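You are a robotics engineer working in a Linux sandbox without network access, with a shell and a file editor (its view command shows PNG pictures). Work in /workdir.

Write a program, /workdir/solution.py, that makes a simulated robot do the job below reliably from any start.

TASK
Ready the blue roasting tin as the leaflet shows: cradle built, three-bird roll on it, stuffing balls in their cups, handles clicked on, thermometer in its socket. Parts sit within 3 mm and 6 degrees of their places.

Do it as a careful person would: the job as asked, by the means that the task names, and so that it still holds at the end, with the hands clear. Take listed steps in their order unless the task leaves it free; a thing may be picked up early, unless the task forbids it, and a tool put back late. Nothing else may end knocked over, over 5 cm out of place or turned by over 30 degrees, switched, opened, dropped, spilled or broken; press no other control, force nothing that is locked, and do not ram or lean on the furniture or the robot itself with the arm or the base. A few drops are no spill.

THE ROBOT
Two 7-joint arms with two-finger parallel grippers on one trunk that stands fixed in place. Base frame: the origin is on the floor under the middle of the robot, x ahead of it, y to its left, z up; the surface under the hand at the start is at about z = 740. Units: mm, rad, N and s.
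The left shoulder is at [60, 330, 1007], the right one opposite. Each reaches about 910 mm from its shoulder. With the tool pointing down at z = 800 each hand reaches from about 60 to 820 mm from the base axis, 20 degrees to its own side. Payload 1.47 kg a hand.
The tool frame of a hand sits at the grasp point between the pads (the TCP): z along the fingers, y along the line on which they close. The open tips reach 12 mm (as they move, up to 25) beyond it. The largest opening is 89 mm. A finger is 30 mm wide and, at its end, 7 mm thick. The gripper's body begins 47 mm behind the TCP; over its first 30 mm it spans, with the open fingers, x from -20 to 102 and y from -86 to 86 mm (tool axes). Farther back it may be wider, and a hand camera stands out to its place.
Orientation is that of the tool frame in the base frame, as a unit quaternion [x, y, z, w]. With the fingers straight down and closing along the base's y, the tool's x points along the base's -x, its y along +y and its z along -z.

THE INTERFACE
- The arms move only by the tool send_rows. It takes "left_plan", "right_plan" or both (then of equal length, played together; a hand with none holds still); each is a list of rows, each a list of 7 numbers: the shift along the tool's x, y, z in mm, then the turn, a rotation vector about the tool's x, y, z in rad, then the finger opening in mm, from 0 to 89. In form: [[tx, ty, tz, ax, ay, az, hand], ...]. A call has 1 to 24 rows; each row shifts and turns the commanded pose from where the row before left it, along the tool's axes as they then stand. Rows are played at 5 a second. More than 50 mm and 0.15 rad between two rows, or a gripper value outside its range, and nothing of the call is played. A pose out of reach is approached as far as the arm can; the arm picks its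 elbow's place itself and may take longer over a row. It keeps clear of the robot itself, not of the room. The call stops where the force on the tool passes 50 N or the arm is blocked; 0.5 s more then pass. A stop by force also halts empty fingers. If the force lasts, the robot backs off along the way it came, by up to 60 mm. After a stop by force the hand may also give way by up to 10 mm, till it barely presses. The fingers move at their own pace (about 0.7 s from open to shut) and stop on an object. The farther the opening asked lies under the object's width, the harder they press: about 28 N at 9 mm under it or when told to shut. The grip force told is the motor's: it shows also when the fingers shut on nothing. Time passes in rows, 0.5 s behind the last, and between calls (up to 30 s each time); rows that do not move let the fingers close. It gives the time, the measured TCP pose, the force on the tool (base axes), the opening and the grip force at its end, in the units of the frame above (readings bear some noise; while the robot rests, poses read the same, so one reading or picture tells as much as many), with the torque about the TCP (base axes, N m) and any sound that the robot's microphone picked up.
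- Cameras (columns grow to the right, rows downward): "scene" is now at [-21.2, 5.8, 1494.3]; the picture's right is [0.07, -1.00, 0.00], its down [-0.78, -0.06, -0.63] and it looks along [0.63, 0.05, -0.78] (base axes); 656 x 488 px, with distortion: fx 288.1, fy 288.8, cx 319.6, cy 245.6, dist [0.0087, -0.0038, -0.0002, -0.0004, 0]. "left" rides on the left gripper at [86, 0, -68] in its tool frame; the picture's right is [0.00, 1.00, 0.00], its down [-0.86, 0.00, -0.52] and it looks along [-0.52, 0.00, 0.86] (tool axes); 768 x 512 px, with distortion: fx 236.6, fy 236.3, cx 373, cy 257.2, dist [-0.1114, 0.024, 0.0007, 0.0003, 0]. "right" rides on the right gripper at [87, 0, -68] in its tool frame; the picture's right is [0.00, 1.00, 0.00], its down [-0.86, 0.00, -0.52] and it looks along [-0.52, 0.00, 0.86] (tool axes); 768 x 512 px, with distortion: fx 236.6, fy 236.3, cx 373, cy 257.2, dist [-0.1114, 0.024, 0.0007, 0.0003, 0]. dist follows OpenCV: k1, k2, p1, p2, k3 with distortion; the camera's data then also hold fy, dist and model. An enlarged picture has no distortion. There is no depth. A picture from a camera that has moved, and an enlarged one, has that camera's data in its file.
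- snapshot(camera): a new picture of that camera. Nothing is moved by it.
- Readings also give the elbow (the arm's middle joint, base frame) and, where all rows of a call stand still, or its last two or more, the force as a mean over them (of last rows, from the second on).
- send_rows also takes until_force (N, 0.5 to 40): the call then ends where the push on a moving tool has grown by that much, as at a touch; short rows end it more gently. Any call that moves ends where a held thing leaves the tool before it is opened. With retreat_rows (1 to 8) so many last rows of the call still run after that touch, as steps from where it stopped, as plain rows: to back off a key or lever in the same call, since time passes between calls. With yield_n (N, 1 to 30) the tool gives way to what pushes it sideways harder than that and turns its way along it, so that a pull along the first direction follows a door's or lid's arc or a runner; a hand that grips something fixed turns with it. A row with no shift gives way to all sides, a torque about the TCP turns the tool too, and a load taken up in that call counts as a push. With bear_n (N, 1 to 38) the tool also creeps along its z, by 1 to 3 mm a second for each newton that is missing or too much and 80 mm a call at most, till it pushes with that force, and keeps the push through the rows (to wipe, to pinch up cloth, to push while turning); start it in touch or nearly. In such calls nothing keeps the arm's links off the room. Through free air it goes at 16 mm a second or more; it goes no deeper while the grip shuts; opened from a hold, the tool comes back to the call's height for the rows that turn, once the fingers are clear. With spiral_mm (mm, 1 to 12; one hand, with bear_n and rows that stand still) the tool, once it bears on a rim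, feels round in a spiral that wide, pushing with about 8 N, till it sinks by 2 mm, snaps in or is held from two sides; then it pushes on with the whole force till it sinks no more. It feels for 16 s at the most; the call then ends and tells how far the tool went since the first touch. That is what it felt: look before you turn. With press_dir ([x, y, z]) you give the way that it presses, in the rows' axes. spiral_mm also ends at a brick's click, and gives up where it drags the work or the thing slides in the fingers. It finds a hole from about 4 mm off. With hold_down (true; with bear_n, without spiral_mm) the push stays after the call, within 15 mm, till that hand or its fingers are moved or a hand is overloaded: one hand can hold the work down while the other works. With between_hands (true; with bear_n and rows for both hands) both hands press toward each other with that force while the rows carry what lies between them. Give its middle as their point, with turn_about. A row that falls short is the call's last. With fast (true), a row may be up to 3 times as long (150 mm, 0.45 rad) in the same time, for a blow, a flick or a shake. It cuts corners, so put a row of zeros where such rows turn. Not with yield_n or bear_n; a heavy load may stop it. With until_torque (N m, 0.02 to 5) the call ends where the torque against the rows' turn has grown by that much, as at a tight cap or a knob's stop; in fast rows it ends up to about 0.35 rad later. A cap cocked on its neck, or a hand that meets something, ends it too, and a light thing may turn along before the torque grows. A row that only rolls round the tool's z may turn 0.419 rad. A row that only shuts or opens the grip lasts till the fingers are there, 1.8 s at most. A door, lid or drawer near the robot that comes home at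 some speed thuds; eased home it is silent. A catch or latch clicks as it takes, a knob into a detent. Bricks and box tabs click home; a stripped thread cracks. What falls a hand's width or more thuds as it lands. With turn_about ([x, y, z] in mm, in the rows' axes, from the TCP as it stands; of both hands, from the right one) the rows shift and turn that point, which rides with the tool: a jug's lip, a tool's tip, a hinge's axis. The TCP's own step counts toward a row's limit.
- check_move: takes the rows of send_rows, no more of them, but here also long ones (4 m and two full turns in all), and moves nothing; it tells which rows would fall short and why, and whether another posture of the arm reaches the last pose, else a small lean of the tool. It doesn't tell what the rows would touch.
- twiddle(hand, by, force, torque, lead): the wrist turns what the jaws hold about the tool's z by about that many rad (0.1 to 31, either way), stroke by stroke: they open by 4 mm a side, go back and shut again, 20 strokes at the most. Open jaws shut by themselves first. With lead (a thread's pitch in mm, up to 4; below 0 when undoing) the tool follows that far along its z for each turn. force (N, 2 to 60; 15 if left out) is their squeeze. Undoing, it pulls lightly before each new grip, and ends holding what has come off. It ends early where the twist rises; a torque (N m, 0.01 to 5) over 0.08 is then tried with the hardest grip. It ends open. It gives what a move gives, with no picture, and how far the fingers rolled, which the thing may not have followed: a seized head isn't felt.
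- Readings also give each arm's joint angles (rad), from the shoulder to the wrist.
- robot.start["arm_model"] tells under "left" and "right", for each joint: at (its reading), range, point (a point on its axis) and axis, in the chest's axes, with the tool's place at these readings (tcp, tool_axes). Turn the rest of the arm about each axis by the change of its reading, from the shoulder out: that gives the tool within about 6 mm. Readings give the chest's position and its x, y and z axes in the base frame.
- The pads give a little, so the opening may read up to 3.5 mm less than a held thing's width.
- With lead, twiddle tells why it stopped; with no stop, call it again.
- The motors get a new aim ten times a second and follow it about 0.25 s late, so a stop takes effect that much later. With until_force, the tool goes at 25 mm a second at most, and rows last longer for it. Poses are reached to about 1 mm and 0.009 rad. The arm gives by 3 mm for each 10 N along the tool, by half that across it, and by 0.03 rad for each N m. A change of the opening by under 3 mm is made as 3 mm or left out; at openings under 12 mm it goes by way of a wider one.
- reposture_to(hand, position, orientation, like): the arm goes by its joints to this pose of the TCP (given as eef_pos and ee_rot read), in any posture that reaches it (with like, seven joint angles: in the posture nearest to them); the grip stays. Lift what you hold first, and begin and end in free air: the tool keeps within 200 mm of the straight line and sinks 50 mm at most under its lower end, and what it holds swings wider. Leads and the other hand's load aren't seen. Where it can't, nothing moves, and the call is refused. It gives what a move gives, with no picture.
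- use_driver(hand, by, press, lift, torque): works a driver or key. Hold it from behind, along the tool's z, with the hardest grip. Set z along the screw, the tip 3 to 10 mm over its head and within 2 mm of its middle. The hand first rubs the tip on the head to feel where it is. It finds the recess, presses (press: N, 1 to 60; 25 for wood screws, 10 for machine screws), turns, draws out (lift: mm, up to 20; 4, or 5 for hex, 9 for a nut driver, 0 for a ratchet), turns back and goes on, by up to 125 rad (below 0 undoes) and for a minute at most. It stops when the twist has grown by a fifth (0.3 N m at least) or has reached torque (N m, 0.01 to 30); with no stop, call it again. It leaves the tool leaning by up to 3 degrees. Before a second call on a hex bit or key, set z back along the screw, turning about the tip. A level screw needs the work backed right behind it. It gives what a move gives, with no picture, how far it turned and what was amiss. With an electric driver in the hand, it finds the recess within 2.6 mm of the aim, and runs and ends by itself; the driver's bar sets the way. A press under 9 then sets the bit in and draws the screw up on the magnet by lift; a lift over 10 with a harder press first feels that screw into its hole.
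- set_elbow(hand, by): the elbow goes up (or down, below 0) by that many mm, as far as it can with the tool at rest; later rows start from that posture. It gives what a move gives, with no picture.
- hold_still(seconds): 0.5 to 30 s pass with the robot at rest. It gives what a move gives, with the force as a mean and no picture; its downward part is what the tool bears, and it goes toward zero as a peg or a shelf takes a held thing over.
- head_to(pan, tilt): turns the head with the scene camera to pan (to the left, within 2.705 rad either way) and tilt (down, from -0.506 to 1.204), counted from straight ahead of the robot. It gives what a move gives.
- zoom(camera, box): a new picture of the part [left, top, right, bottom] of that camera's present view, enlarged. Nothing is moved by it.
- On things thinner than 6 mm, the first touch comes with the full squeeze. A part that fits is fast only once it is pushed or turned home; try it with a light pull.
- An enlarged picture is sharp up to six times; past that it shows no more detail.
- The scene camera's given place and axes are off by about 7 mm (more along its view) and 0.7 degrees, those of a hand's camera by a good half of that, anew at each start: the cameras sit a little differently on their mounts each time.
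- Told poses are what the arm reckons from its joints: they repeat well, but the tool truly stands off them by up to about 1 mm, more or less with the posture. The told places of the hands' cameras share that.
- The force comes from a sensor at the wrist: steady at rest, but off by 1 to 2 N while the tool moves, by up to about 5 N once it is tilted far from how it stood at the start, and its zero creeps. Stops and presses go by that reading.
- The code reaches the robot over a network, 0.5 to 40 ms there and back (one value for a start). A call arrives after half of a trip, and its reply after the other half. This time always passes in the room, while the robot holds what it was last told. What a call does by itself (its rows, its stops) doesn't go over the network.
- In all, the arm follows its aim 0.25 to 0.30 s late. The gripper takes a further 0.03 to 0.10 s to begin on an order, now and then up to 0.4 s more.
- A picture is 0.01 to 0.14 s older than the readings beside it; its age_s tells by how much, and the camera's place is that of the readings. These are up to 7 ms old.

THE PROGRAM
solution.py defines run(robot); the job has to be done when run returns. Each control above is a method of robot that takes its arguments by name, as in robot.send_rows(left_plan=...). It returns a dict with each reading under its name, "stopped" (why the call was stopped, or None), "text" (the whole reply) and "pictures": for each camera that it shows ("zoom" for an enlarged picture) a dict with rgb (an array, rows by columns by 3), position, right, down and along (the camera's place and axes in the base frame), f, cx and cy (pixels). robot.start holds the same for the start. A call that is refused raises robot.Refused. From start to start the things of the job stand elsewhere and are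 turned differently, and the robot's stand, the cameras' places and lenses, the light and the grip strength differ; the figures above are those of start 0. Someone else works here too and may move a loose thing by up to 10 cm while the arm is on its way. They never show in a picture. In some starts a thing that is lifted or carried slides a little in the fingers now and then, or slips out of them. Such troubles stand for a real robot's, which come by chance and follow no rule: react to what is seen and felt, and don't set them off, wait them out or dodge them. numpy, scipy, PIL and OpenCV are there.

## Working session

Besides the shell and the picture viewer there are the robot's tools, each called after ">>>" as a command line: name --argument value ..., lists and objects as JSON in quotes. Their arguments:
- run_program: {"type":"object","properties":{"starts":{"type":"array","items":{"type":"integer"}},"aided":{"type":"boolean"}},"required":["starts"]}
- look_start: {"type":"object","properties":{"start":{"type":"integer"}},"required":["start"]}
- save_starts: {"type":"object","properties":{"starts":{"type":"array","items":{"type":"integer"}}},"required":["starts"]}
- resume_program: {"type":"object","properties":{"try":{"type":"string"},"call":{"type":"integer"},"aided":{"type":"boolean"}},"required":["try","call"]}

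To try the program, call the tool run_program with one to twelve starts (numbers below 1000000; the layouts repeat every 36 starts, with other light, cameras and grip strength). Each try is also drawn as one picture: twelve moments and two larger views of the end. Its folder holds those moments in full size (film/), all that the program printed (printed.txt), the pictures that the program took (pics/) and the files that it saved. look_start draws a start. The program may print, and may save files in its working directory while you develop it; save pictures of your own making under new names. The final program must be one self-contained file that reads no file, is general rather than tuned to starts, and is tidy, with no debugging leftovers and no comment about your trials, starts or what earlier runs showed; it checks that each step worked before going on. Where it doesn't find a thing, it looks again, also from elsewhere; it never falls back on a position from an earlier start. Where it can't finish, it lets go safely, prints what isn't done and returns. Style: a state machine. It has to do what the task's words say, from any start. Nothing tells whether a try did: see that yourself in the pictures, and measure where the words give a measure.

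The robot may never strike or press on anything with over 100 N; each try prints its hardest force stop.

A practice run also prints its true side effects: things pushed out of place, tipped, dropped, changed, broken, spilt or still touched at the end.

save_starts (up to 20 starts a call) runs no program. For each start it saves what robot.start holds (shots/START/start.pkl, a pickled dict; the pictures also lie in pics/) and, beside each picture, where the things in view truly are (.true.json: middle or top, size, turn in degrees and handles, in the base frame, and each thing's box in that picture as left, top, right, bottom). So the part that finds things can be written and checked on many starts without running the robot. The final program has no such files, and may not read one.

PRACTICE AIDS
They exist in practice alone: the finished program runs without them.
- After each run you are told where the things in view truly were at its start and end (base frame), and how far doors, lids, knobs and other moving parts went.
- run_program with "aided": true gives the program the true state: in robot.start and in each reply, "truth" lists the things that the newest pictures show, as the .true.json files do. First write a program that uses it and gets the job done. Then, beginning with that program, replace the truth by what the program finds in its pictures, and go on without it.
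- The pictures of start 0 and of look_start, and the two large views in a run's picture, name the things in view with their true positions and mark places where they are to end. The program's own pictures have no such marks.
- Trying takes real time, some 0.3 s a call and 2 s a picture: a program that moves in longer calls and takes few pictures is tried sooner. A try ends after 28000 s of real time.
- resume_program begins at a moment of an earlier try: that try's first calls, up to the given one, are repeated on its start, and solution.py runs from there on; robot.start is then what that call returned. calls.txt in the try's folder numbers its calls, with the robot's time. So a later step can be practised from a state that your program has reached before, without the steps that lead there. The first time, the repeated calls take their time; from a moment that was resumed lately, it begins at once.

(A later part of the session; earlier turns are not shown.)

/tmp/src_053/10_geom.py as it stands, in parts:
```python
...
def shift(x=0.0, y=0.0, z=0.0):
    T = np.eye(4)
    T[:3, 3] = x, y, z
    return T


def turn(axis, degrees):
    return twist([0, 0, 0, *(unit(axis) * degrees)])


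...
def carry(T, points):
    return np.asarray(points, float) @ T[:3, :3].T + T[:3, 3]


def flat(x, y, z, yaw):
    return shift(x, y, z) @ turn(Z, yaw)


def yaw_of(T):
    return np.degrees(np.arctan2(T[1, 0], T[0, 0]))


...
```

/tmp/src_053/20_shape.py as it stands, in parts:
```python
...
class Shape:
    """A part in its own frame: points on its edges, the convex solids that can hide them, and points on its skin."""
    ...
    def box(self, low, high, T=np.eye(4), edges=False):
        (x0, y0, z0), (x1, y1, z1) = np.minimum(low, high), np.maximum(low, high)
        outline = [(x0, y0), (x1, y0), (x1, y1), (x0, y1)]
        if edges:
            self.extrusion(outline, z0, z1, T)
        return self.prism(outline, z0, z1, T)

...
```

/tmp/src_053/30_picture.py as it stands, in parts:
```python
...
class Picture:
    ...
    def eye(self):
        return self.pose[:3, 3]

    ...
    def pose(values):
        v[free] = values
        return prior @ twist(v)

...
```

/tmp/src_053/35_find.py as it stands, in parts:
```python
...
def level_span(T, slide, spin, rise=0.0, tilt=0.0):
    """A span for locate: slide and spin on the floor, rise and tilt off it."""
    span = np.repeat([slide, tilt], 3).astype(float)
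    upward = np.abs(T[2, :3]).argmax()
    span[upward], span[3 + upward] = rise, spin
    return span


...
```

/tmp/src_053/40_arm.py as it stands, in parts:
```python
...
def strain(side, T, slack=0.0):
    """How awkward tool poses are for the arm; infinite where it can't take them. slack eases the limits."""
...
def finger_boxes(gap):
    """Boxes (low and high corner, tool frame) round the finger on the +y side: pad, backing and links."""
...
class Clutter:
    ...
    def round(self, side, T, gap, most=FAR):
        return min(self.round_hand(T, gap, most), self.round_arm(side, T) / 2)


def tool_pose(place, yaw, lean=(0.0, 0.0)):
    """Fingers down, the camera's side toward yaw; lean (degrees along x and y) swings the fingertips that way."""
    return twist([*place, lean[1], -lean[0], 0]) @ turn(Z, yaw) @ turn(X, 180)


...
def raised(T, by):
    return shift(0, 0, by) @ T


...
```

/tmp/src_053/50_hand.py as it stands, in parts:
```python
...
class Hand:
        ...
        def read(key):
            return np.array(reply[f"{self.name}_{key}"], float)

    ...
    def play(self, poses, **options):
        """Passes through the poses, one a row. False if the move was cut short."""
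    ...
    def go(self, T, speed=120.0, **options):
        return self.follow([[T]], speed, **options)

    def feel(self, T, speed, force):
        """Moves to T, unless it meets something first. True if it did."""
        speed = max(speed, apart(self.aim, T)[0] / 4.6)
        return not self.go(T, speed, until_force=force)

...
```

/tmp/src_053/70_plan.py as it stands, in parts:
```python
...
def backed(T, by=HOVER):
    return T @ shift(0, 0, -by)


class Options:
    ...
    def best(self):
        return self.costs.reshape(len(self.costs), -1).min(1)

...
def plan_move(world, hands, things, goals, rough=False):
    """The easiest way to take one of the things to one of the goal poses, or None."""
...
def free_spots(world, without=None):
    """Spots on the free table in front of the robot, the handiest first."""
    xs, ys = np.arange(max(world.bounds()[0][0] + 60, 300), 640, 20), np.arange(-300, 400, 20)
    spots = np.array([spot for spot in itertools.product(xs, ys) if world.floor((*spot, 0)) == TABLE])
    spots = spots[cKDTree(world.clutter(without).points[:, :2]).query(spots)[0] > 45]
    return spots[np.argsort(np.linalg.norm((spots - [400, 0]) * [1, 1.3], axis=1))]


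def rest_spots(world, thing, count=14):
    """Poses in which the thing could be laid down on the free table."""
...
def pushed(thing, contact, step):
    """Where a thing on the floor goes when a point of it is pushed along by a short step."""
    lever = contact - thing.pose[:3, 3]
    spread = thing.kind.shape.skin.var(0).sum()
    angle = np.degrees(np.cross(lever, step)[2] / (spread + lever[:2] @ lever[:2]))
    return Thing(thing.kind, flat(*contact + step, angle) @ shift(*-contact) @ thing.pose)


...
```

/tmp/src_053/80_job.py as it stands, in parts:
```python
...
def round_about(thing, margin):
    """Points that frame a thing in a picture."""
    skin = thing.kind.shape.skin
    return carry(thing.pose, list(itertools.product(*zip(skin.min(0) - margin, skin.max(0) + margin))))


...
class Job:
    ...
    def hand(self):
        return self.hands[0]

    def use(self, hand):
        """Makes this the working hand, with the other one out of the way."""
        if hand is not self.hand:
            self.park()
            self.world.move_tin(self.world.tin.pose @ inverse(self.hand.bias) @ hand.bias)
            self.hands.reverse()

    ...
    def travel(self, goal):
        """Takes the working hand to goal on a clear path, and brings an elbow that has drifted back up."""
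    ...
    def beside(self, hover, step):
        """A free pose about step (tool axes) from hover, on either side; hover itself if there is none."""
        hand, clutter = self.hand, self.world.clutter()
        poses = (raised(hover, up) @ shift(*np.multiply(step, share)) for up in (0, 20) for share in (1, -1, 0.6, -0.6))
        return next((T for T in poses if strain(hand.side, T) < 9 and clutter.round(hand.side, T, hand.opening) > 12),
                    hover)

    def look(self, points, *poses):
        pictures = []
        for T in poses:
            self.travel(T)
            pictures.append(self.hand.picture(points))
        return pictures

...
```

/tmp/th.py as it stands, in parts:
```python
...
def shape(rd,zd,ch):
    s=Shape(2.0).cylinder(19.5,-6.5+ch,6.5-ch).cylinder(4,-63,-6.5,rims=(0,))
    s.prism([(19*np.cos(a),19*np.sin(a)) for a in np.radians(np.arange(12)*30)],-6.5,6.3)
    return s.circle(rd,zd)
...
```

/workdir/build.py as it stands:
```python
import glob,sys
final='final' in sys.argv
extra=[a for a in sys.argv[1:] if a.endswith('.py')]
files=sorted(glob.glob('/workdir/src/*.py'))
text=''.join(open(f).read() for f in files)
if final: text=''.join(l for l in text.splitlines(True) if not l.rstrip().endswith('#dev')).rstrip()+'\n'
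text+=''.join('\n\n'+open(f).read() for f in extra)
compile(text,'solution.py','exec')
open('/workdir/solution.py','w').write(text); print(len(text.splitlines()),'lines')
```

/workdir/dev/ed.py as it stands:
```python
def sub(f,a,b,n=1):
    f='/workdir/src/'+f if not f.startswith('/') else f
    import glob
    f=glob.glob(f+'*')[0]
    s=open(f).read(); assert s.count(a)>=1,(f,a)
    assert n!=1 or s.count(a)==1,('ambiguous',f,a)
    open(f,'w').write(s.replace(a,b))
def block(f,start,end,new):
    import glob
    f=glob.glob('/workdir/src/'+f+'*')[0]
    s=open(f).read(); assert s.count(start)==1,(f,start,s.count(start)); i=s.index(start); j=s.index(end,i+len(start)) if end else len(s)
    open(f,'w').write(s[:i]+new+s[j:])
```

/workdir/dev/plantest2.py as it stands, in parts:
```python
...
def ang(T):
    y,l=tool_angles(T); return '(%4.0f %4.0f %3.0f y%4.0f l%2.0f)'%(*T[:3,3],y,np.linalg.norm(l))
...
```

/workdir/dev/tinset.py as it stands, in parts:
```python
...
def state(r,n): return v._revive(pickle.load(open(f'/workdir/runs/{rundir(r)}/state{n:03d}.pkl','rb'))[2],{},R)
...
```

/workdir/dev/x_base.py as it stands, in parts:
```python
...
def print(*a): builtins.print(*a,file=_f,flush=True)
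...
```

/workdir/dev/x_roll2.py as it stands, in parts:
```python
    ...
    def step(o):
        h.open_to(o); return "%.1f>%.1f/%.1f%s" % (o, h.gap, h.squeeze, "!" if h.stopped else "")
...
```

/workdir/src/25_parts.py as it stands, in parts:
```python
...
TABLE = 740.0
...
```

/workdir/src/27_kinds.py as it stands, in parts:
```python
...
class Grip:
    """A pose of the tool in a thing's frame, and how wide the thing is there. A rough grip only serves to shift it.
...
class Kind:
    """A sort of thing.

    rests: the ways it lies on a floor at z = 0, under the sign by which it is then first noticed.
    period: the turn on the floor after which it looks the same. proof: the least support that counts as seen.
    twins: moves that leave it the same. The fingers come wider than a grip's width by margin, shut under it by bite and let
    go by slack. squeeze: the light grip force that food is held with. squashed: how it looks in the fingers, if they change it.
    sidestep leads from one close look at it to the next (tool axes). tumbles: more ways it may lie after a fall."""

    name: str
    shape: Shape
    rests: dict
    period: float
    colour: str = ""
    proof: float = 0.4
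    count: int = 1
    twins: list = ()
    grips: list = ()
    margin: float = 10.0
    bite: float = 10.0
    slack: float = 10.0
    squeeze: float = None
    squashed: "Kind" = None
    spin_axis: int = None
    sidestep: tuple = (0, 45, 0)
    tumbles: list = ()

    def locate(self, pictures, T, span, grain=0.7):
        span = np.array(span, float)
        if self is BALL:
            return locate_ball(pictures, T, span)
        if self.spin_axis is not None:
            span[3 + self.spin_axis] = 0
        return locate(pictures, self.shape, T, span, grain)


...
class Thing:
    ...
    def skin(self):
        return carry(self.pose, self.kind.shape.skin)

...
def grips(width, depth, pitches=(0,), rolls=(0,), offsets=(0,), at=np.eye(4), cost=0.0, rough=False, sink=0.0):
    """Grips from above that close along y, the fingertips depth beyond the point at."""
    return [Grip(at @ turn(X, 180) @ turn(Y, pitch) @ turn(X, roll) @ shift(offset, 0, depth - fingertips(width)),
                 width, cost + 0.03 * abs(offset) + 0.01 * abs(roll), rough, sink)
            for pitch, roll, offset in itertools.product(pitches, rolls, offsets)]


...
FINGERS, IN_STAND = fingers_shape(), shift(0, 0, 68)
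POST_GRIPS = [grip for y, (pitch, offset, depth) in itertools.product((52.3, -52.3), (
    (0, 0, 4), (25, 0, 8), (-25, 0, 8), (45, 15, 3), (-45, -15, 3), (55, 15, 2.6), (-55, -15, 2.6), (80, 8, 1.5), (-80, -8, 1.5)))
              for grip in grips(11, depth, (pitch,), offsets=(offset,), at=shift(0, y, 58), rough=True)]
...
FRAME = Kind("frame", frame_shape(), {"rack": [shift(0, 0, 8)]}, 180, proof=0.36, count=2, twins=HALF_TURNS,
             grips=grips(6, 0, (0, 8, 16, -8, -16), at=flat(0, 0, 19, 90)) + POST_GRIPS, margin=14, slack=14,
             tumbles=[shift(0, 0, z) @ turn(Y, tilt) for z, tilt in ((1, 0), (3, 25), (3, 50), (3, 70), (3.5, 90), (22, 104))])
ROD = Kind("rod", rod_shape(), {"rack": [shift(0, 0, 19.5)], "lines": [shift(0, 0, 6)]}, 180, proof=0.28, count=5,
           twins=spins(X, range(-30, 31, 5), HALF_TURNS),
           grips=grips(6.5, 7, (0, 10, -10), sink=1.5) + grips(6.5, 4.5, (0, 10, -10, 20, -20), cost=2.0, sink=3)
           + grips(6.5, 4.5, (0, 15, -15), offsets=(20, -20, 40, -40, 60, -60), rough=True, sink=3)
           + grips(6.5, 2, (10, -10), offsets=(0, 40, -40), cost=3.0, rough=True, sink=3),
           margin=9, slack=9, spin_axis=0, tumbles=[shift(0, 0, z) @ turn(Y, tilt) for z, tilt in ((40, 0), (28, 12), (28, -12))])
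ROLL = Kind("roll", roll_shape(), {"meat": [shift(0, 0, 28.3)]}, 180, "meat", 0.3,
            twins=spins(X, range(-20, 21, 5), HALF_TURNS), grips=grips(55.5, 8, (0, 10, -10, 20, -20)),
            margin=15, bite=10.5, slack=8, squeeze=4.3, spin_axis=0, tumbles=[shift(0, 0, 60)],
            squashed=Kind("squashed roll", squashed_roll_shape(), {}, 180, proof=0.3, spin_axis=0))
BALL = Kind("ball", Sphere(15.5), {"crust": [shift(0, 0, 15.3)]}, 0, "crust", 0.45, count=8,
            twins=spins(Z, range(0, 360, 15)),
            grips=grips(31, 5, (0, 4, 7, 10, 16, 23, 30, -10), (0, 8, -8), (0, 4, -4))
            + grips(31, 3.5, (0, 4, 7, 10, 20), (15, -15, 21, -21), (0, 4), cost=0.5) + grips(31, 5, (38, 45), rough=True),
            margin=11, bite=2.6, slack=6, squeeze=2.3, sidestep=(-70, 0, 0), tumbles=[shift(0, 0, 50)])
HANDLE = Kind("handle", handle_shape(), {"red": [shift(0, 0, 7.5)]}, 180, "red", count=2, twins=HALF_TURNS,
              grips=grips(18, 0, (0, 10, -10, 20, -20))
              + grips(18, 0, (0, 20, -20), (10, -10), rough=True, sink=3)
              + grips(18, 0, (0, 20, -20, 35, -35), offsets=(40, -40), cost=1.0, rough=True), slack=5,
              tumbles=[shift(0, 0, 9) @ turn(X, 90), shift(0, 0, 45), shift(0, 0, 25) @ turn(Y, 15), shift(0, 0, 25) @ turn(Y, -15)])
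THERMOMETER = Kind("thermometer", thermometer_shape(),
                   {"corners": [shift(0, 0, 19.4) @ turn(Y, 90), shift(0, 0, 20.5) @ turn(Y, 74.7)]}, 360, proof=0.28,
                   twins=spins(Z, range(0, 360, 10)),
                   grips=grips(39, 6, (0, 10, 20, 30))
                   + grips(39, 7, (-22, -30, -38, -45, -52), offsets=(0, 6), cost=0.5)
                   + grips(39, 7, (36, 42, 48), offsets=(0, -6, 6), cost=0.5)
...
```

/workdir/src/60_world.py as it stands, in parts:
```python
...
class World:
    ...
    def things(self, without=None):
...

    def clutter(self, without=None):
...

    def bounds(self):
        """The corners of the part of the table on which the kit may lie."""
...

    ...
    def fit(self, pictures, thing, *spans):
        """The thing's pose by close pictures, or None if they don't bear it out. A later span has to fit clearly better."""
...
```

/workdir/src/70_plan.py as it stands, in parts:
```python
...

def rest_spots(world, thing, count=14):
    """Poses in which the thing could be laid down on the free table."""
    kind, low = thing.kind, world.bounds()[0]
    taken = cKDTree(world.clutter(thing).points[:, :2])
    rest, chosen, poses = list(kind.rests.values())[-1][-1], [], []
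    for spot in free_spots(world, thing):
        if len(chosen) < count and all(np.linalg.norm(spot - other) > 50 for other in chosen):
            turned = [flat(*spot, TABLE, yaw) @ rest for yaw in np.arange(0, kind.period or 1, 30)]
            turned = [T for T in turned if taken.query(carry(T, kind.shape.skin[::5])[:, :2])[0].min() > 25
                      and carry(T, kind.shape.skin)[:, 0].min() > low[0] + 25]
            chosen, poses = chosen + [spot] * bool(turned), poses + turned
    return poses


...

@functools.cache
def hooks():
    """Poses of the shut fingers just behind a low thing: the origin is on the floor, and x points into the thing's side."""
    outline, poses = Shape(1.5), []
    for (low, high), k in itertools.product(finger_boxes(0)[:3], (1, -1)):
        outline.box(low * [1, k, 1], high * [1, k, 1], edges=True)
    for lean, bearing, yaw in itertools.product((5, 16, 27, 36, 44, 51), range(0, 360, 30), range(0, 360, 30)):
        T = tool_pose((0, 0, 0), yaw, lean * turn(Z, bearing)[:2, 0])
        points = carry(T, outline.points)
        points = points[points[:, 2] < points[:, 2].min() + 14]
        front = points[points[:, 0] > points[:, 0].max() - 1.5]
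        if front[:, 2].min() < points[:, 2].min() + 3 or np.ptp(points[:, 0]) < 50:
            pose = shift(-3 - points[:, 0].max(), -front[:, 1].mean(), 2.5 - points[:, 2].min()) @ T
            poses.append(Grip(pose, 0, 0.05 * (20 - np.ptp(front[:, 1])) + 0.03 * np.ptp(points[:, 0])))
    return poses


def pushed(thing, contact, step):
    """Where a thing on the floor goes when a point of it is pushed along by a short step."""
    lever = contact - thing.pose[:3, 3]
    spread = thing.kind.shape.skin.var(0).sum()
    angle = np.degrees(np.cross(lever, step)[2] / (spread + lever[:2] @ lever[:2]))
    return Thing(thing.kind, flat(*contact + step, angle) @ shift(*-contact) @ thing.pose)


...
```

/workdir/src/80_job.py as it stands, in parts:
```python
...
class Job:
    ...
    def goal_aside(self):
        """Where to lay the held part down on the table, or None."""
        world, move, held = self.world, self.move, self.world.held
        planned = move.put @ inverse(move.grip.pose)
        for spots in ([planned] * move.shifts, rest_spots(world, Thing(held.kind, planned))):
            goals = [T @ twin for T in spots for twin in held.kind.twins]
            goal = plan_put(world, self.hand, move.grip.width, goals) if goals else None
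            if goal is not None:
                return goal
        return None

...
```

View /workdir/m1.png

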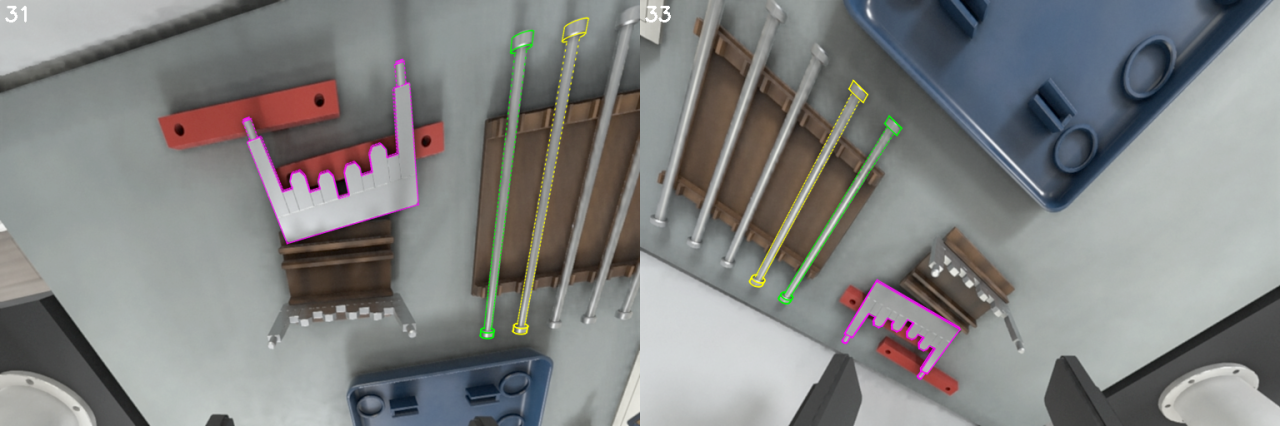

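```bash
cd /workdir && cat dev/mkresume.py; sed -n '/def handle_shape/,/return/p' src/25_parts.py; cat > dev/e_top.py <<'E'
def experiment(job, state):
    w = job.world; hand = [h for h in job.hands if h.side > 0][0]; job.use(hand)
    t = [t for t in w.loose if t.kind is HANDLE][0]
    outline = Shape(1.5)
    for (low, high), k in itertools.product(finger_boxes(0)[:3], (1, -1)):
        outline.box(low * [1, k, 1], high * [1, k, 1], edges=True)
    for lean, direction, length, push, across in ((45, -90, 60, 1.5, 4), (30, -90, 50, 1.0, 3), (0, -90, 50, 1.5, 3), (30, 180, 40, 1.5, 0), (0, -90, 50, 3, 0), (20, 90, 30, 1.5, -3)):
        cl = w.clutter(t); base = flat(*t.pose[:2, 3], TABLE, yaw_of(t.pose))
        s = np.sign(base[1, 1]); spot = carry(base, (0, s * across, 15)); step = length * turn(Z, direction)[:3, 0]; best = None
        for bearing, yaw in itertools.product(range(0, 360, 15), range(0, 360, 30)):
            T = tool_pose((0, 0, 0), yaw, lean * turn(Z, bearing)[:2, 0]); pts = carry(T, outline.points)
            low = pts[pts[:, 2] < pts[:, 2].min() + 0.7].mean(0); low[2] = pts[:, 2].min()
            P = shift(*(spot - low)) @ T
            c = sum(float(strain(1, V)) for V in (P, backed(P), shift(*step) @ P))
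            if c < 20:
                room = min(cl.round(1, V, 0) for V in (P, backed(P), shift(*step) @ P))
                if room > 1: c += 10 / room
                else: continue
                if best is None or c < best[0]: best = c, P, bearing, yaw
        if best is None: print("none", lean); continue
        P = best[1]; hand.opening = 0.0
        job.travel(backed(P)); hand.go(backed(P, 12))
        touched = hand.feel(raised(P, -3), 6, 3); f0 = hand.force.copy(); dz = hand.pose[2, 3] - P[2, 3]
        hand.play([hand.aim]); f1 = hand.force.copy()
        hand.go(raised(hand.aim, -push), 20); f2 = hand.force.copy()
        st = hand.feel(shift(*step) @ hand.aim, 25, 14); f3 = hand.force.copy()
        hand.go(backed(hand.aim)); hand.opening = 40.0
        old = t.pose; t.pose = shift(*step) @ old
        pics = job.look(round_about(t, 70), hand.aim, job.beside(hand.aim, (0, 45, 0)))
        t.pose = shift(*step / 2) @ old
        T = w.fit(pics, t, level_span(t.pose, 45, 40), level_span(t.pose, 45, 40, 2, 5))
        print("lean", lean, "bearing/yaw", best[2:], "step", step.round(), "touch", touched, round(dz, 1), f0, f1, f2, f3, st, "moved", None if T is None else ((T - old)[:3, 3].round(1), round(yaw_of(T) - yaw_of(old), 1), T[:3, 2].round(2)))
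        if T is None: break
        t.pose = T
E
python3 dev/mkresume.py 053_start20 97 dev/e_top.py
```

```text
import sys,glob,pickle,base64,zlib,subprocess
# mkresume.py RUN STATE [extra.py ...] : builds solution.py that resumes from that checkpoint
d=sorted(glob.glob(f'/workdir/runs/{sys.argv[1]}*'))[0]
raw=open(f'{d}/state{int(sys.argv[2]):03d}.pkl','rb').read()
name,call,_=pickle.loads(raw)
open('/workdir/dev/x_resume.py','w').write(f'''
import base64, zlib
def revived(robot):
    name, call, plain = pickle.loads(zlib.decompress(base64.b64decode({base64.b64encode(zlib.compress(raw))!r})))
    job = _revive(plain, {{}}, robot)
    _CALLS[2] = call
    for h in job.hands: h.note(robot.start) if h.name + "_eef_pos" in robot.start else None
    _CALLS[0] = 0
    fresh = Job.__new__(Job)
    for k, v in getattr(Job, "_defaults", {{}}).items():
        if not hasattr(job, k): setattr(job, k, v)
    return job, State[name]
def run(robot):
    job, state = revived(robot)
    if "experiment" in globals(): return experiment(job, state)
    job.run(state)
''')
subprocess.run(['python3','/workdir/build.py','/workdir/dev/x_resume.py',*sys.argv[3:]])
print('try',d.split('/')[-1],'call',call,'state',name)
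def handle_shape():
    s = Shape(3.0).box((-66, -9, -7.5), (66, 9, 7.5), edges=True)
    s.spacing = 1.0
    for x, z in itertools.product((53, -53), (7.5, -7.5)):
        s.circle(3.3, z, shift(x))
    return s
2530 lines
try 053_start20 call 794 state CHOOSE
```

>>> resume_program --try "053_start20" --call 794

```text
start 20: the program ran to its end; ended at 1498 s after 15 calls; force stops 0; side effects: none; picture: runs/054_start20/film.png
truly, at the start (base frame, mm): blue roasting tin middle [565.0, 60.0, 758.0], turned -90.0 degrees; cradle frame middle [519.0, 365.0, 791.0], turned -86.0 degrees; cradle frame middle [523.0, 318.0, 791.0], turned -86.0 degrees; cradle rod middle [623.0, 336.0, 759.0], turned -91.0 degrees; cradle rod middle [655.0, 335.0, 759.0], turned -91.0 degrees; cradle rod middle [687.0, 334.0, 759.0], turned -91.0 degrees; cradle rod middle [719.0, 334.0, 759.0], turned -91.0 degrees; cradle rod middle [751.0, 333.0, 759.0], turned -91.0 degrees; three-bird roll middle [630.0, -250.0, 772.0], turned -93.0 degrees; stuffing ball middle [380.0, -124.0, 755.0], turned -29.0 degrees; stuffing ball middle [351.0, -295.0, 755.0], turned 150.0 degrees; stuffing ball middle [496.0, -214.0, 759.0], turned -85.0 degrees; stuffing ball middle [491.0, -324.0, 759.0], turned -132.0 degrees; stuffing ball middle [400.0, 79.0, 755.0], turned -160.0 degrees; stuffing ball middle [571.0, -152.0, 759.0], turned 85.0 degrees; stuffing ball middle [728.0, -114.0, 755.0], turned -95.0 degrees
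truly, at the end (base frame, mm): blue roasting tin middle [565.0, 60.0, 758.0], turned -90.0 degrees; cradle frame middle [565.0, -35.0, 787.0], turned -90.0 degrees; cradle frame middle [565.0, 155.0, 787.0], turned -90.0 degrees; cradle rod middle [524.0, 62.0, 786.0], turned 90.0 degrees; cradle rod middle [543.0, 61.0, 780.0], turned 90.0 degrees; cradle rod middle [587.0, 61.0, 780.0], turned 90.0 degrees; cradle rod middle [566.0, 61.0, 770.0], turned 90.0 degrees; cradle rod middle [607.0, 63.0, 786.0], turned 90.0 degrees; three-bird roll middle [565.0, 60.0, 803.0], turned -90.0 degrees; stuffing ball middle [479.0, 27.0, 759.0], turned 32.0 degrees; stuffing ball middle [478.0, 159.0, 759.0], turned 150.0 degrees; stuffing ball middle [650.0, 160.0, 759.0], turned -39.0 degrees; stuffing ball middle [479.0, 94.0, 759.0], turned -162.0 degrees; stuffing ball middle [649.0, 93.0, 759.0], turned -130.0 degrees; stuffing ball middle [651.0, 28.0, 759.0], turned 71.0 degrees; stuffing ball middle [479.0, -39.0, 759.0], turned -154.0 degrees
lean 45 bearing/yaw (105, 330) step [  0. -60.   0.] touch True 0.2 [ 0.1  1.4 -0.2] [ 0.1  1.7 -0.1] [-1.7  1.7  5.4] [ 0.3  1.7 -0.8] False moved (array([ 0.8, -0.2, -1.8]), np.float64(-2.1), array([-0.  , -0.02,  1.  ]))
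none 30
none 0
none 30
none 0
none 20
```

```bash
cd /workdir && python3 - <<'E'
s=open('dev/e_top.py').read()
s=s.replace("((45, -90, 60, 1.5, 4), (30, -90, 50, 1.0, 3), (0, -90, 50, 1.5, 3), (30, 180, 40, 1.5, 0), (0, -90, 50, 3, 0), (20, 90, 30, 1.5, -3))","((45, -90, 30, 1.5, 4), (50, -90, 30, 3, 4), (45, -90, 50, -6, 17), (50, -90, 50, -6, 17), (30, -90, 50, 2, 3), (0, -90, 50, 2, 3), (10, -90, 50, 2, 3))")
s=s.replace("""        for bearing, yaw in itertools.product(range(0, 360, 15), range(0, 360, 30)):
""","""        for bearing, yaw in itertools.product(range(0, 360, 15), range(0, 360, 15)):
            if push > 0 and (yaw - bearing) % 180: continue
""")
s=s.replace("P = shift(*(spot - low)) @ T","P = shift(*(spot - low + [0, 0, min(push, 0)])) @ T")
s=s.replace("hand.feel(raised(P, -3), 6, 3)","hand.feel(raised(P, -3 * (push > 0)), 6, 3)")
s=s.replace("raised(hand.aim, -push)","raised(hand.aim, -max(push, 0))")
s=s.replace("        st = hand.feel(shift(*step) @ hand.aim, 25, 14); f3 = hand.force.copy()\n","        for part in (0.1, 0.1, 0.8):\n            st = hand.feel(shift(*part * step) @ hand.aim, 25, 14); f3 = hand.force.copy(); print('   ', f3, (hand.pose - P)[:3, 3].round(1))\n")
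open('dev/e_top.py','w').write(s)
E
python3 dev/mkresume.py 053_start20 97 dev/e_top.py
```

```text
2532 lines
try 053_start20 call 794 state CHOOSE
```

>>> resume_program --try "053_start20" --call 794

```text
start 20: the program ran to its end; ended at 1622 s after 94 calls; force stops 0; side effects: none; picture: runs/055_start20/film.png
truly, at the start (base frame, mm): blue roasting tin middle [565.0, 60.0, 758.0], turned -90.0 degrees; cradle frame middle [519.0, 365.0, 791.0], turned -86.0 degrees; cradle frame middle [523.0, 318.0, 791.0], turned -86.0 degrees; cradle rod middle [623.0, 336.0, 759.0], turned -91.0 degrees; cradle rod middle [655.0, 335.0, 759.0], turned -91.0 degrees; cradle rod middle [687.0, 334.0, 759.0], turned -91.0 degrees; cradle rod middle [719.0, 334.0, 759.0], turned -91.0 degrees; cradle rod middle [751.0, 333.0, 759.0], turned -91.0 degrees; three-bird roll middle [630.0, -250.0, 772.0], turned -93.0 degrees; stuffing ball middle [380.0, -124.0, 755.0], turned -29.0 degrees; stuffing ball middle [351.0, -295.0, 755.0], turned 150.0 degrees; stuffing ball middle [496.0, -214.0, 759.0], turned -85.0 degrees; stuffing ball middle [491.0, -324.0, 759.0], turned -132.0 degrees; stuffing ball middle [400.0, 79.0, 755.0], turned -160.0 degrees; stuffing ball middle [571.0, -152.0, 759.0], turned 85.0 degrees; stuffing ball middle [728.0, -114.0, 755.0], turned -95.0 degrees
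truly, at the end (base frame, mm): blue roasting tin middle [565.0, 60.0, 758.0], turned -90.0 degrees; cradle frame middle [565.0, -35.0, 787.0], turned -90.0 degrees; cradle frame middle [565.0, 155.0, 787.0], turned -90.0 degrees; cradle rod middle [524.0, 62.0, 786.0], turned 90.0 degrees; cradle rod middle [543.0, 61.0, 780.0], turned 90.0 degrees; cradle rod middle [587.0, 61.0, 780.0], turned 90.0 degrees; cradle rod middle [566.0, 61.0, 770.0], turned 90.0 degrees; cradle rod middle [607.0, 63.0, 786.0], turned 90.0 degrees; three-bird roll middle [565.0, 60.0, 803.0], turned -90.0 degrees; stuffing ball middle [479.0, 27.0, 759.0], turned 32.0 degrees; stuffing ball middle [478.0, 159.0, 759.0], turned 150.0 degrees; stuffing ball middle [650.0, 160.0, 759.0], turned -39.0 degrees; stuffing ball middle [479.0, 94.0, 759.0], turned -162.0 degrees; stuffing ball middle [649.0, 93.0, 759.0], turned -130.0 degrees; stuffing ball middle [651.0, 28.0, 759.0], turned 71.0 degrees; stuffing ball middle [479.0, -39.0, 759.0], turned -154.0 degrees
    [0.  3.7 2.7] [ 1.9 -4.7  1.3]
    [-0.3  4.7  6. ] [ 1.8 -7.6  2. ]
    [-0.5  1.4  0. ] [  1.6 -32.5  -0.6]
lean 45 bearing/yaw (120, 300) step [  0. -30.   0.] touch True 1.1 [-0.1  1.9 -0.2] [ 0.2  1.8 -0.2] [-0.7  1.7  2.6] [-0.5  1.4  0. ] False moved (array([  1.8, -14.6,  -0.9]), np.float64(-0.4), array([0.01, 0.04, 1.  ]))
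    [-0.3  6.   8.7] [ 1.1 -5.9  3.2]
    [-1.5  6.3 12.3] [ 1.3 -9.   3.9]
    [ 0.   1.8 -0.8] [  0.9 -35.2   0.3]
lean 50 bearing/yaw (105, 105) step [  0. -30.   0.] touch True 3.3 [-0.1  1.8 -0.3] [ 0.2  1.6 -0.3] [-2.5  1.5  9.2] [ 0.   1.8 -0.8] False moved (array([ -0. , -19.4,   0.2]), np.float64(-0.9), array([0.01, 0.04, 1.  ]))
    [ 0.1  2.2 -0.3] [ 1.7 -9.2  3.8]
    [-0.6  2.2  3.1] [  1.9 -13.7   4. ]
    [1.  3.3 1.9] [  2.1 -52.8   3.2]
lean 45 bearing/yaw (120, 15) step [  0. -50.   0.] touch True 3.7 [0.  2.  0.1] [0.  2.1 0.1] [ 0.1  1.7 -0.1] [1.  3.3 1.9] False moved (array([  4.4, -48.7,  -1.1]), np.float64(14.7), array([-0.  , -0.01,  1.  ]))
    [0.1 4.  2.5] [ 4.9 -6.4  4.5]
    [0.2 4.6 3.1] [  5.1 -11.3   4.7]
    [0.2 6.9 6. ] [  5.8 -50.3   5.6]
lean 50 bearing/yaw (150, 45) step [  0. -50.   0.] touch True 4.3 [-0.3  2.2  0.1] [-0.2  2.2  0. ] [-0.2  2.2 -0.1] [0.2 6.9 6. ] False moved (array([  1.8, -40. ,  -0.2]), np.float64(-1.1), array([-0.  , -0.01,  1.  ]))
    [-0.7  5.4  5.4] [ 3.5 -4.4  1.3]
    [-0.3  4.2  7.3] [ 4.  -9.9  1.9]
    [ 0.   1.5 -0.7] [  2.8 -50.7  -0.6]
lean 30 bearing/yaw (165, 345) step [  0. -50.   0.] touch True 1.3 [-0.3  1.7  0.1] [-0.4  1.7 -0.6] [-2.2  1.6  5.5] [ 0.   1.5 -0.7] False moved (array([-0.4,  0.1,  0.3]), np.float64(0.1), array([-0.  , -0.01,  1.  ]))
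    [-1.6  4.9  5.6] [ 0.8 -3.7  1.2]
    [-1.1  4.9  5.6] [ 0.8 -9.6  1.3]
    [ 0.3  1.5 -0.1] [  0.5 -50.5  -0.4]
lean 0 bearing/yaw (0, 0) step [  0. -50.   0.] touch True 1.3 [-0.1  1.3 -0.6] [ 0.   1.3 -0.5] [-2.2  1.2  4.7] [ 0.3  1.5 -0.1] False moved (array([-2. ,  7.3,  0.3]), np.float64(-0.8), array([-0.  , -0.01,  1.  ]))
    [-1.8  5.1  6.4] [ 0.7 -3.9  1.6]
    [-0.9  2.1  4. ] [  0.9 -10.1   1.2]
    [ 0.1  1.4 -0.4] [  0.3 -49.6  -0.2]
lean 10 bearing/yaw (150, 330) step [  0. -50.   0.] touch True 1.5 [ 0.1  1.2 -0.1] [0.  1.3 0. ] [-2.3  1.5  5.4] [ 0.1  1.4 -0.4] False moved (array([-0.1, -0.5,  0.3]), np.float64(-0.1), array([-0.  , -0.01,  1.  ]))
```

```bash
cd /workdir && grep -n "rest_spots\|\.rests" src/*.py dev/plantest2.py | cut -c1-170 && python3 - <<'E'
import sys; sys.path.insert(0,'dev')
from ed import *
block('70','@functools.cache\ndef hooks():','def pushed(', '''@functools.cache
def hooks():
    """Poses of the shut fingers just behind a handle, down at the floor or only over its upper edge.

    The origin is on the floor, and x points into the handle's side."""
    outline, poses = Shape(1.5), []
    for (low, high), k in itertools.product(finger_boxes(0)[:3], (1, -1)):
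        outline.box(low * [1, k, 1], high * [1, k, 1], edges=True)
    for lean, bearing, yaw in itertools.product((5, 16, 27, 36, 44, 51), range(0, 360, 30), range(0, 360, 30)):
        T = tool_pose((0, 0, 0), yaw, lean * turn(Z, bearing)[:2, 0])
        for height, play in ((2.5, 3), (9, 1.5)):
            points = carry(T, outline.points)
            lowest = points[:, 2].min()
            points = points[points[:, 2] < lowest + 16 - height]
            front = points[points[:, 0] > points[:, 0].max() - 1.5]
            if front[:, 2].min() < lowest + 3 or np.ptp(points[:, 0]) < 50:
                pose = shift(-play - points[:, 0].max(), -front[:, 1].mean(), height - lowest) @ T
                poses.append(Grip(pose, 0, 0.05 * (20 - np.ptp(front[:, 1])) + 0.03 * np.ptp(points[:, 0]) + 0.2 * height))
    return poses


''')
block('70','def rest_spots(','@functools.cache\ndef hooks', '''def rest_spots(world, thing, lay, count=14):
    """Poses in which the thing could be laid down on the free table in that way."""
    kind, low = thing.kind, world.bounds()[0]
    taken, chosen, poses = cKDTree(world.clutter(thing).points[:, :2]), [], []
    yaws = np.arange(0, 360 if lay[2, 2] < 0.9 else kind.period or 1, 30)
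    for spot in free_spots(world, thing):
        if len(chosen) < count and all(np.linalg.norm(spot - other) > 50 for other in chosen):
            turned = [flat(*spot, TABLE, yaw) @ lay for yaw in yaws]
            turned = [T for T in turned if taken.query(carry(T, kind.shape.skin[::5])[:, :2])[0].min() > 25
                      and carry(T, kind.shape.skin)[:, 0].min() > low[0] + 25]
            chosen, poses = chosen + [spot] * bool(turned), poses + turned
    return poses


def plan_relay(world, hands, things, goals):
    """A move to a spot on the table from which the goals are reached: at once, or by way of the kind's earlier lays."""
    kind = things[0].kind
    for remove, lay in enumerate(kind.lays):
        stops, reached = [Thing(kind, T) for T in rest_spots(world, things[0], lay)], []
        for _ in range(4):
            onward = plan_move(world, world.hands, stops, goals, rough=remove > 0) if stops and len(goals) else None
            if not onward:
                break
            reached += list(onward.thing.pose @ np.array(kind.twins))
            move = plan_move(world, hands, things, reached[-len(kind.twins):], rough=True)
            if move:
                return move
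            stops.remove(onward.thing)
        goals = reached
    return None


''')
sub('80','''        for spots in ([planned] * move.shifts, rest_spots(world, Thing(held.kind, planned))):
''','''        others = (rest_spots(world, Thing(held.kind, planned), lay) for lay in held.kind.lays)
        for spots in itertools.chain([[planned] * move.shifts], others):
''')
sub('27','''    sidestep leads from one close look at it to the next (tool axes). tumbles: more ways it may lie after a fall."""''',
'''    sidestep leads from one close look at it to the next (tool axes). tumbles: more ways it may lie after a fall.
    lays: the ways it is laid down on the table between two moves, the handiest first; its last rest if none are given."""''')
sub('27','''    tumbles: list = ()

''','''    tumbles: list = ()
    lays: list = ()

    def __post_init__(self):
        self.lays = self.lays or [T for some in self.rests.values() for T in some][-1:]

''')
block('27','POST_GRIPS = ','ROOM = ','''POST_GRIPS = [grip for y, k, (pitch, offset, depth, sink) in itertools.product((52.3, -52.3), (1, -1), (
    (0, 0, 4, 0), (25, 0, 8, 0), (45, 15, 3, 2), (55, 15, 2.6, 2), (80, 8, 1.5, 2), (105, -15, 2.2, 2), (120, -15, 2.4, 2),
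    (135, -15, 3, 2))) for grip in grips(11, depth, (k * pitch,), offsets=(k * offset,), at=shift(0, y, 58), rough=True, sink=sink)]
EDGE_GRIPS = [grip for k, (pitch, offset) in itertools.product((1, -1), ((0, 0), (12, 15), (-12, -15)))
              for grip in grips(42.3, 2, (pitch,), offsets=(offset,), at=shift(0, 0, 21.1) @ turn(Y, 90 * k) @ turn(Z, 90),
                                cost=1.0, rough=True, sink=2)][::3]
''')
sub('27','''+ POST_GRIPS, margin=14, slack=14,
''','''+ POST_GRIPS + EDGE_GRIPS, margin=14, slack=14,
             lays=[np.eye(4), shift(0, 0, 3) @ turn(Y, 90)],
''')
block('27','EDGE_GRIPS = ','ROOM = ','''EDGE_GRIPS = [grip for k in (1, -1)
              for grip in grips(42.3, 2, at=shift(0, 0, 21.1) @ turn(Y, 90 * k) @ turn(Z, 90), cost=1.0, rough=True, sink=2)]
''')
E
cat > /tmp/t1.py <<'E'
import sys; sys.path.insert(0,'/workdir/dev')
from plantest2 import *
for k in (FRAME,ROD,ROLL,BALL,HANDLE,THERMOMETER): print(k.name,[ (T[2,3].round(1),T[2,2].round(2)) for T in k.lays])
# lowest finger point for each grip on a lying frame
L=flat(0,0,TABLE,0)@FRAME.lays[1]
for g in FRAME.grips[5:]:
    T=L@g.pose
    if T[2,2]<-0.4:
        pts=np.array([p for low,high in finger_boxes(g.width)[:2] for k in (1,-1) for p in itertools.product(*zip(low*[1,k,1],high*[1,k,1]))]); w=carry(T,pts); i=w[:,2].argmin()
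        print(ang(T),'lowest',(w[i]-[0,0,TABLE]).round(1))
for r,n in (('053_start20',97),('053_start21',9)):
    j=state(r,n); t0=time.time(); print(' '.join(play(j.world,list(j.world.hands),True,ROD if r[-1]=='1' else None)),time.time()-t0)
E
python3 /tmp/t1.py
```

```text
src/27_kinds.py:133:        self.slots = [slot @ kind.rests["rack"][0] for slot in slots]
src/35_find.py:88:        for sign, rests in kind.rests.items():
src/60_world.py:240:    rests = [T for some in kind.rests.values() for T in some] + list(kind.tumbles)
src/70_plan.py:126:def rest_spots(world, thing, count=14):
src/70_plan.py:130:    rest, chosen, poses = list(kind.rests.values())[-1][-1], [], []
src/70_plan.py:143:    stops = [Thing(kind, T) for T in rest_spots(world, things[0])]
src/80_job.py:408:        for spots in ([planned] * move.shifts, rest_spots(world, Thing(held.kind, planned))):
frame [(np.float64(0.0), np.float64(1.0)), (np.float64(3.0), np.float64(0.0))]
rod [(np.float64(6.0), np.float64(1.0))]
roll [(np.float64(28.3), np.float64(1.0))]
ball [(np.float64(15.3), np.float64(1.0))]
handle [(np.float64(7.5), np.float64(1.0))]
thermometer [(np.float64(20.5), np.float64(0.26))]
(  73   52 750 y   0 l65) lowest [ 57.1  46.8 -14. ]
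(  84   52 748 y   0 l45) lowest [ 77.1  46.8 -20.3]
(  83   52 753 y   0 l35) lowest [ 81.1  46.8 -16.3]
(  70   52 765 y   0 l10) lowest [80.4 46.8 -2.5]
(  38   52 761 y   0 l15) lowest [29.6 46.8 -6.9]
(  34   52 755 y   0 l30) lowest [ 33.2  46.8 -14.1]
(  32   52 748 y   0 l45) lowest [ 38.9  46.8 -20.3]
(  73  -52 750 y   0 l65) lowest [ 57.1 -57.8 -14. ]
(  84  -52 748 y   0 l45) lowest [ 77.1 -57.8 -20.3]
(  83  -52 753 y   0 l35) lowest [ 81.1 -57.8 -16.3]
(  70  -52 765 y   0 l10) lowest [ 80.4 -57.8  -2.5]
(  38  -52 761 y   0 l15) lowest [ 29.6 -57.8  -6.9]
(  34  -52 755 y   0 l30) lowest [ 33.2 -57.8 -14.1]
(  32  -52 748 y   0 l45) lowest [ 38.9 -57.8 -20.3]
(  21    0 765 y  90 l 0) lowest [ 42.2 -15.    1. ]
handle l>rest5 ( 368  397 775 y   9 l11) ( 338  136 772 y -30 l10) 5 0.2 0.1
handle l ( 340  140 773 y -30 l 0) ( 564  156 858 y   0 l 0) 0 0.0 0.1
thermometer l>rest35 ( 739   68 788 y -29 l20) ( 392 -180 791 y -90 l15) 35 4.0 0.2
thermometer r ( 411 -180 774 y   0 l39) ( 565  -78 839 y  90 l36) 14 0.2 0.2
l>drag(-2,0,-83) l>rest5 l l>rest35 r 6.636670827865601
frame l ( 474  401 791 y  -6 l 8) ( 569   65 787 y   0 l 8) 3 0.1 0.1
l frame:NONE [493. 469. 752.][565. 255. 744.] 1.3023877143859863
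```

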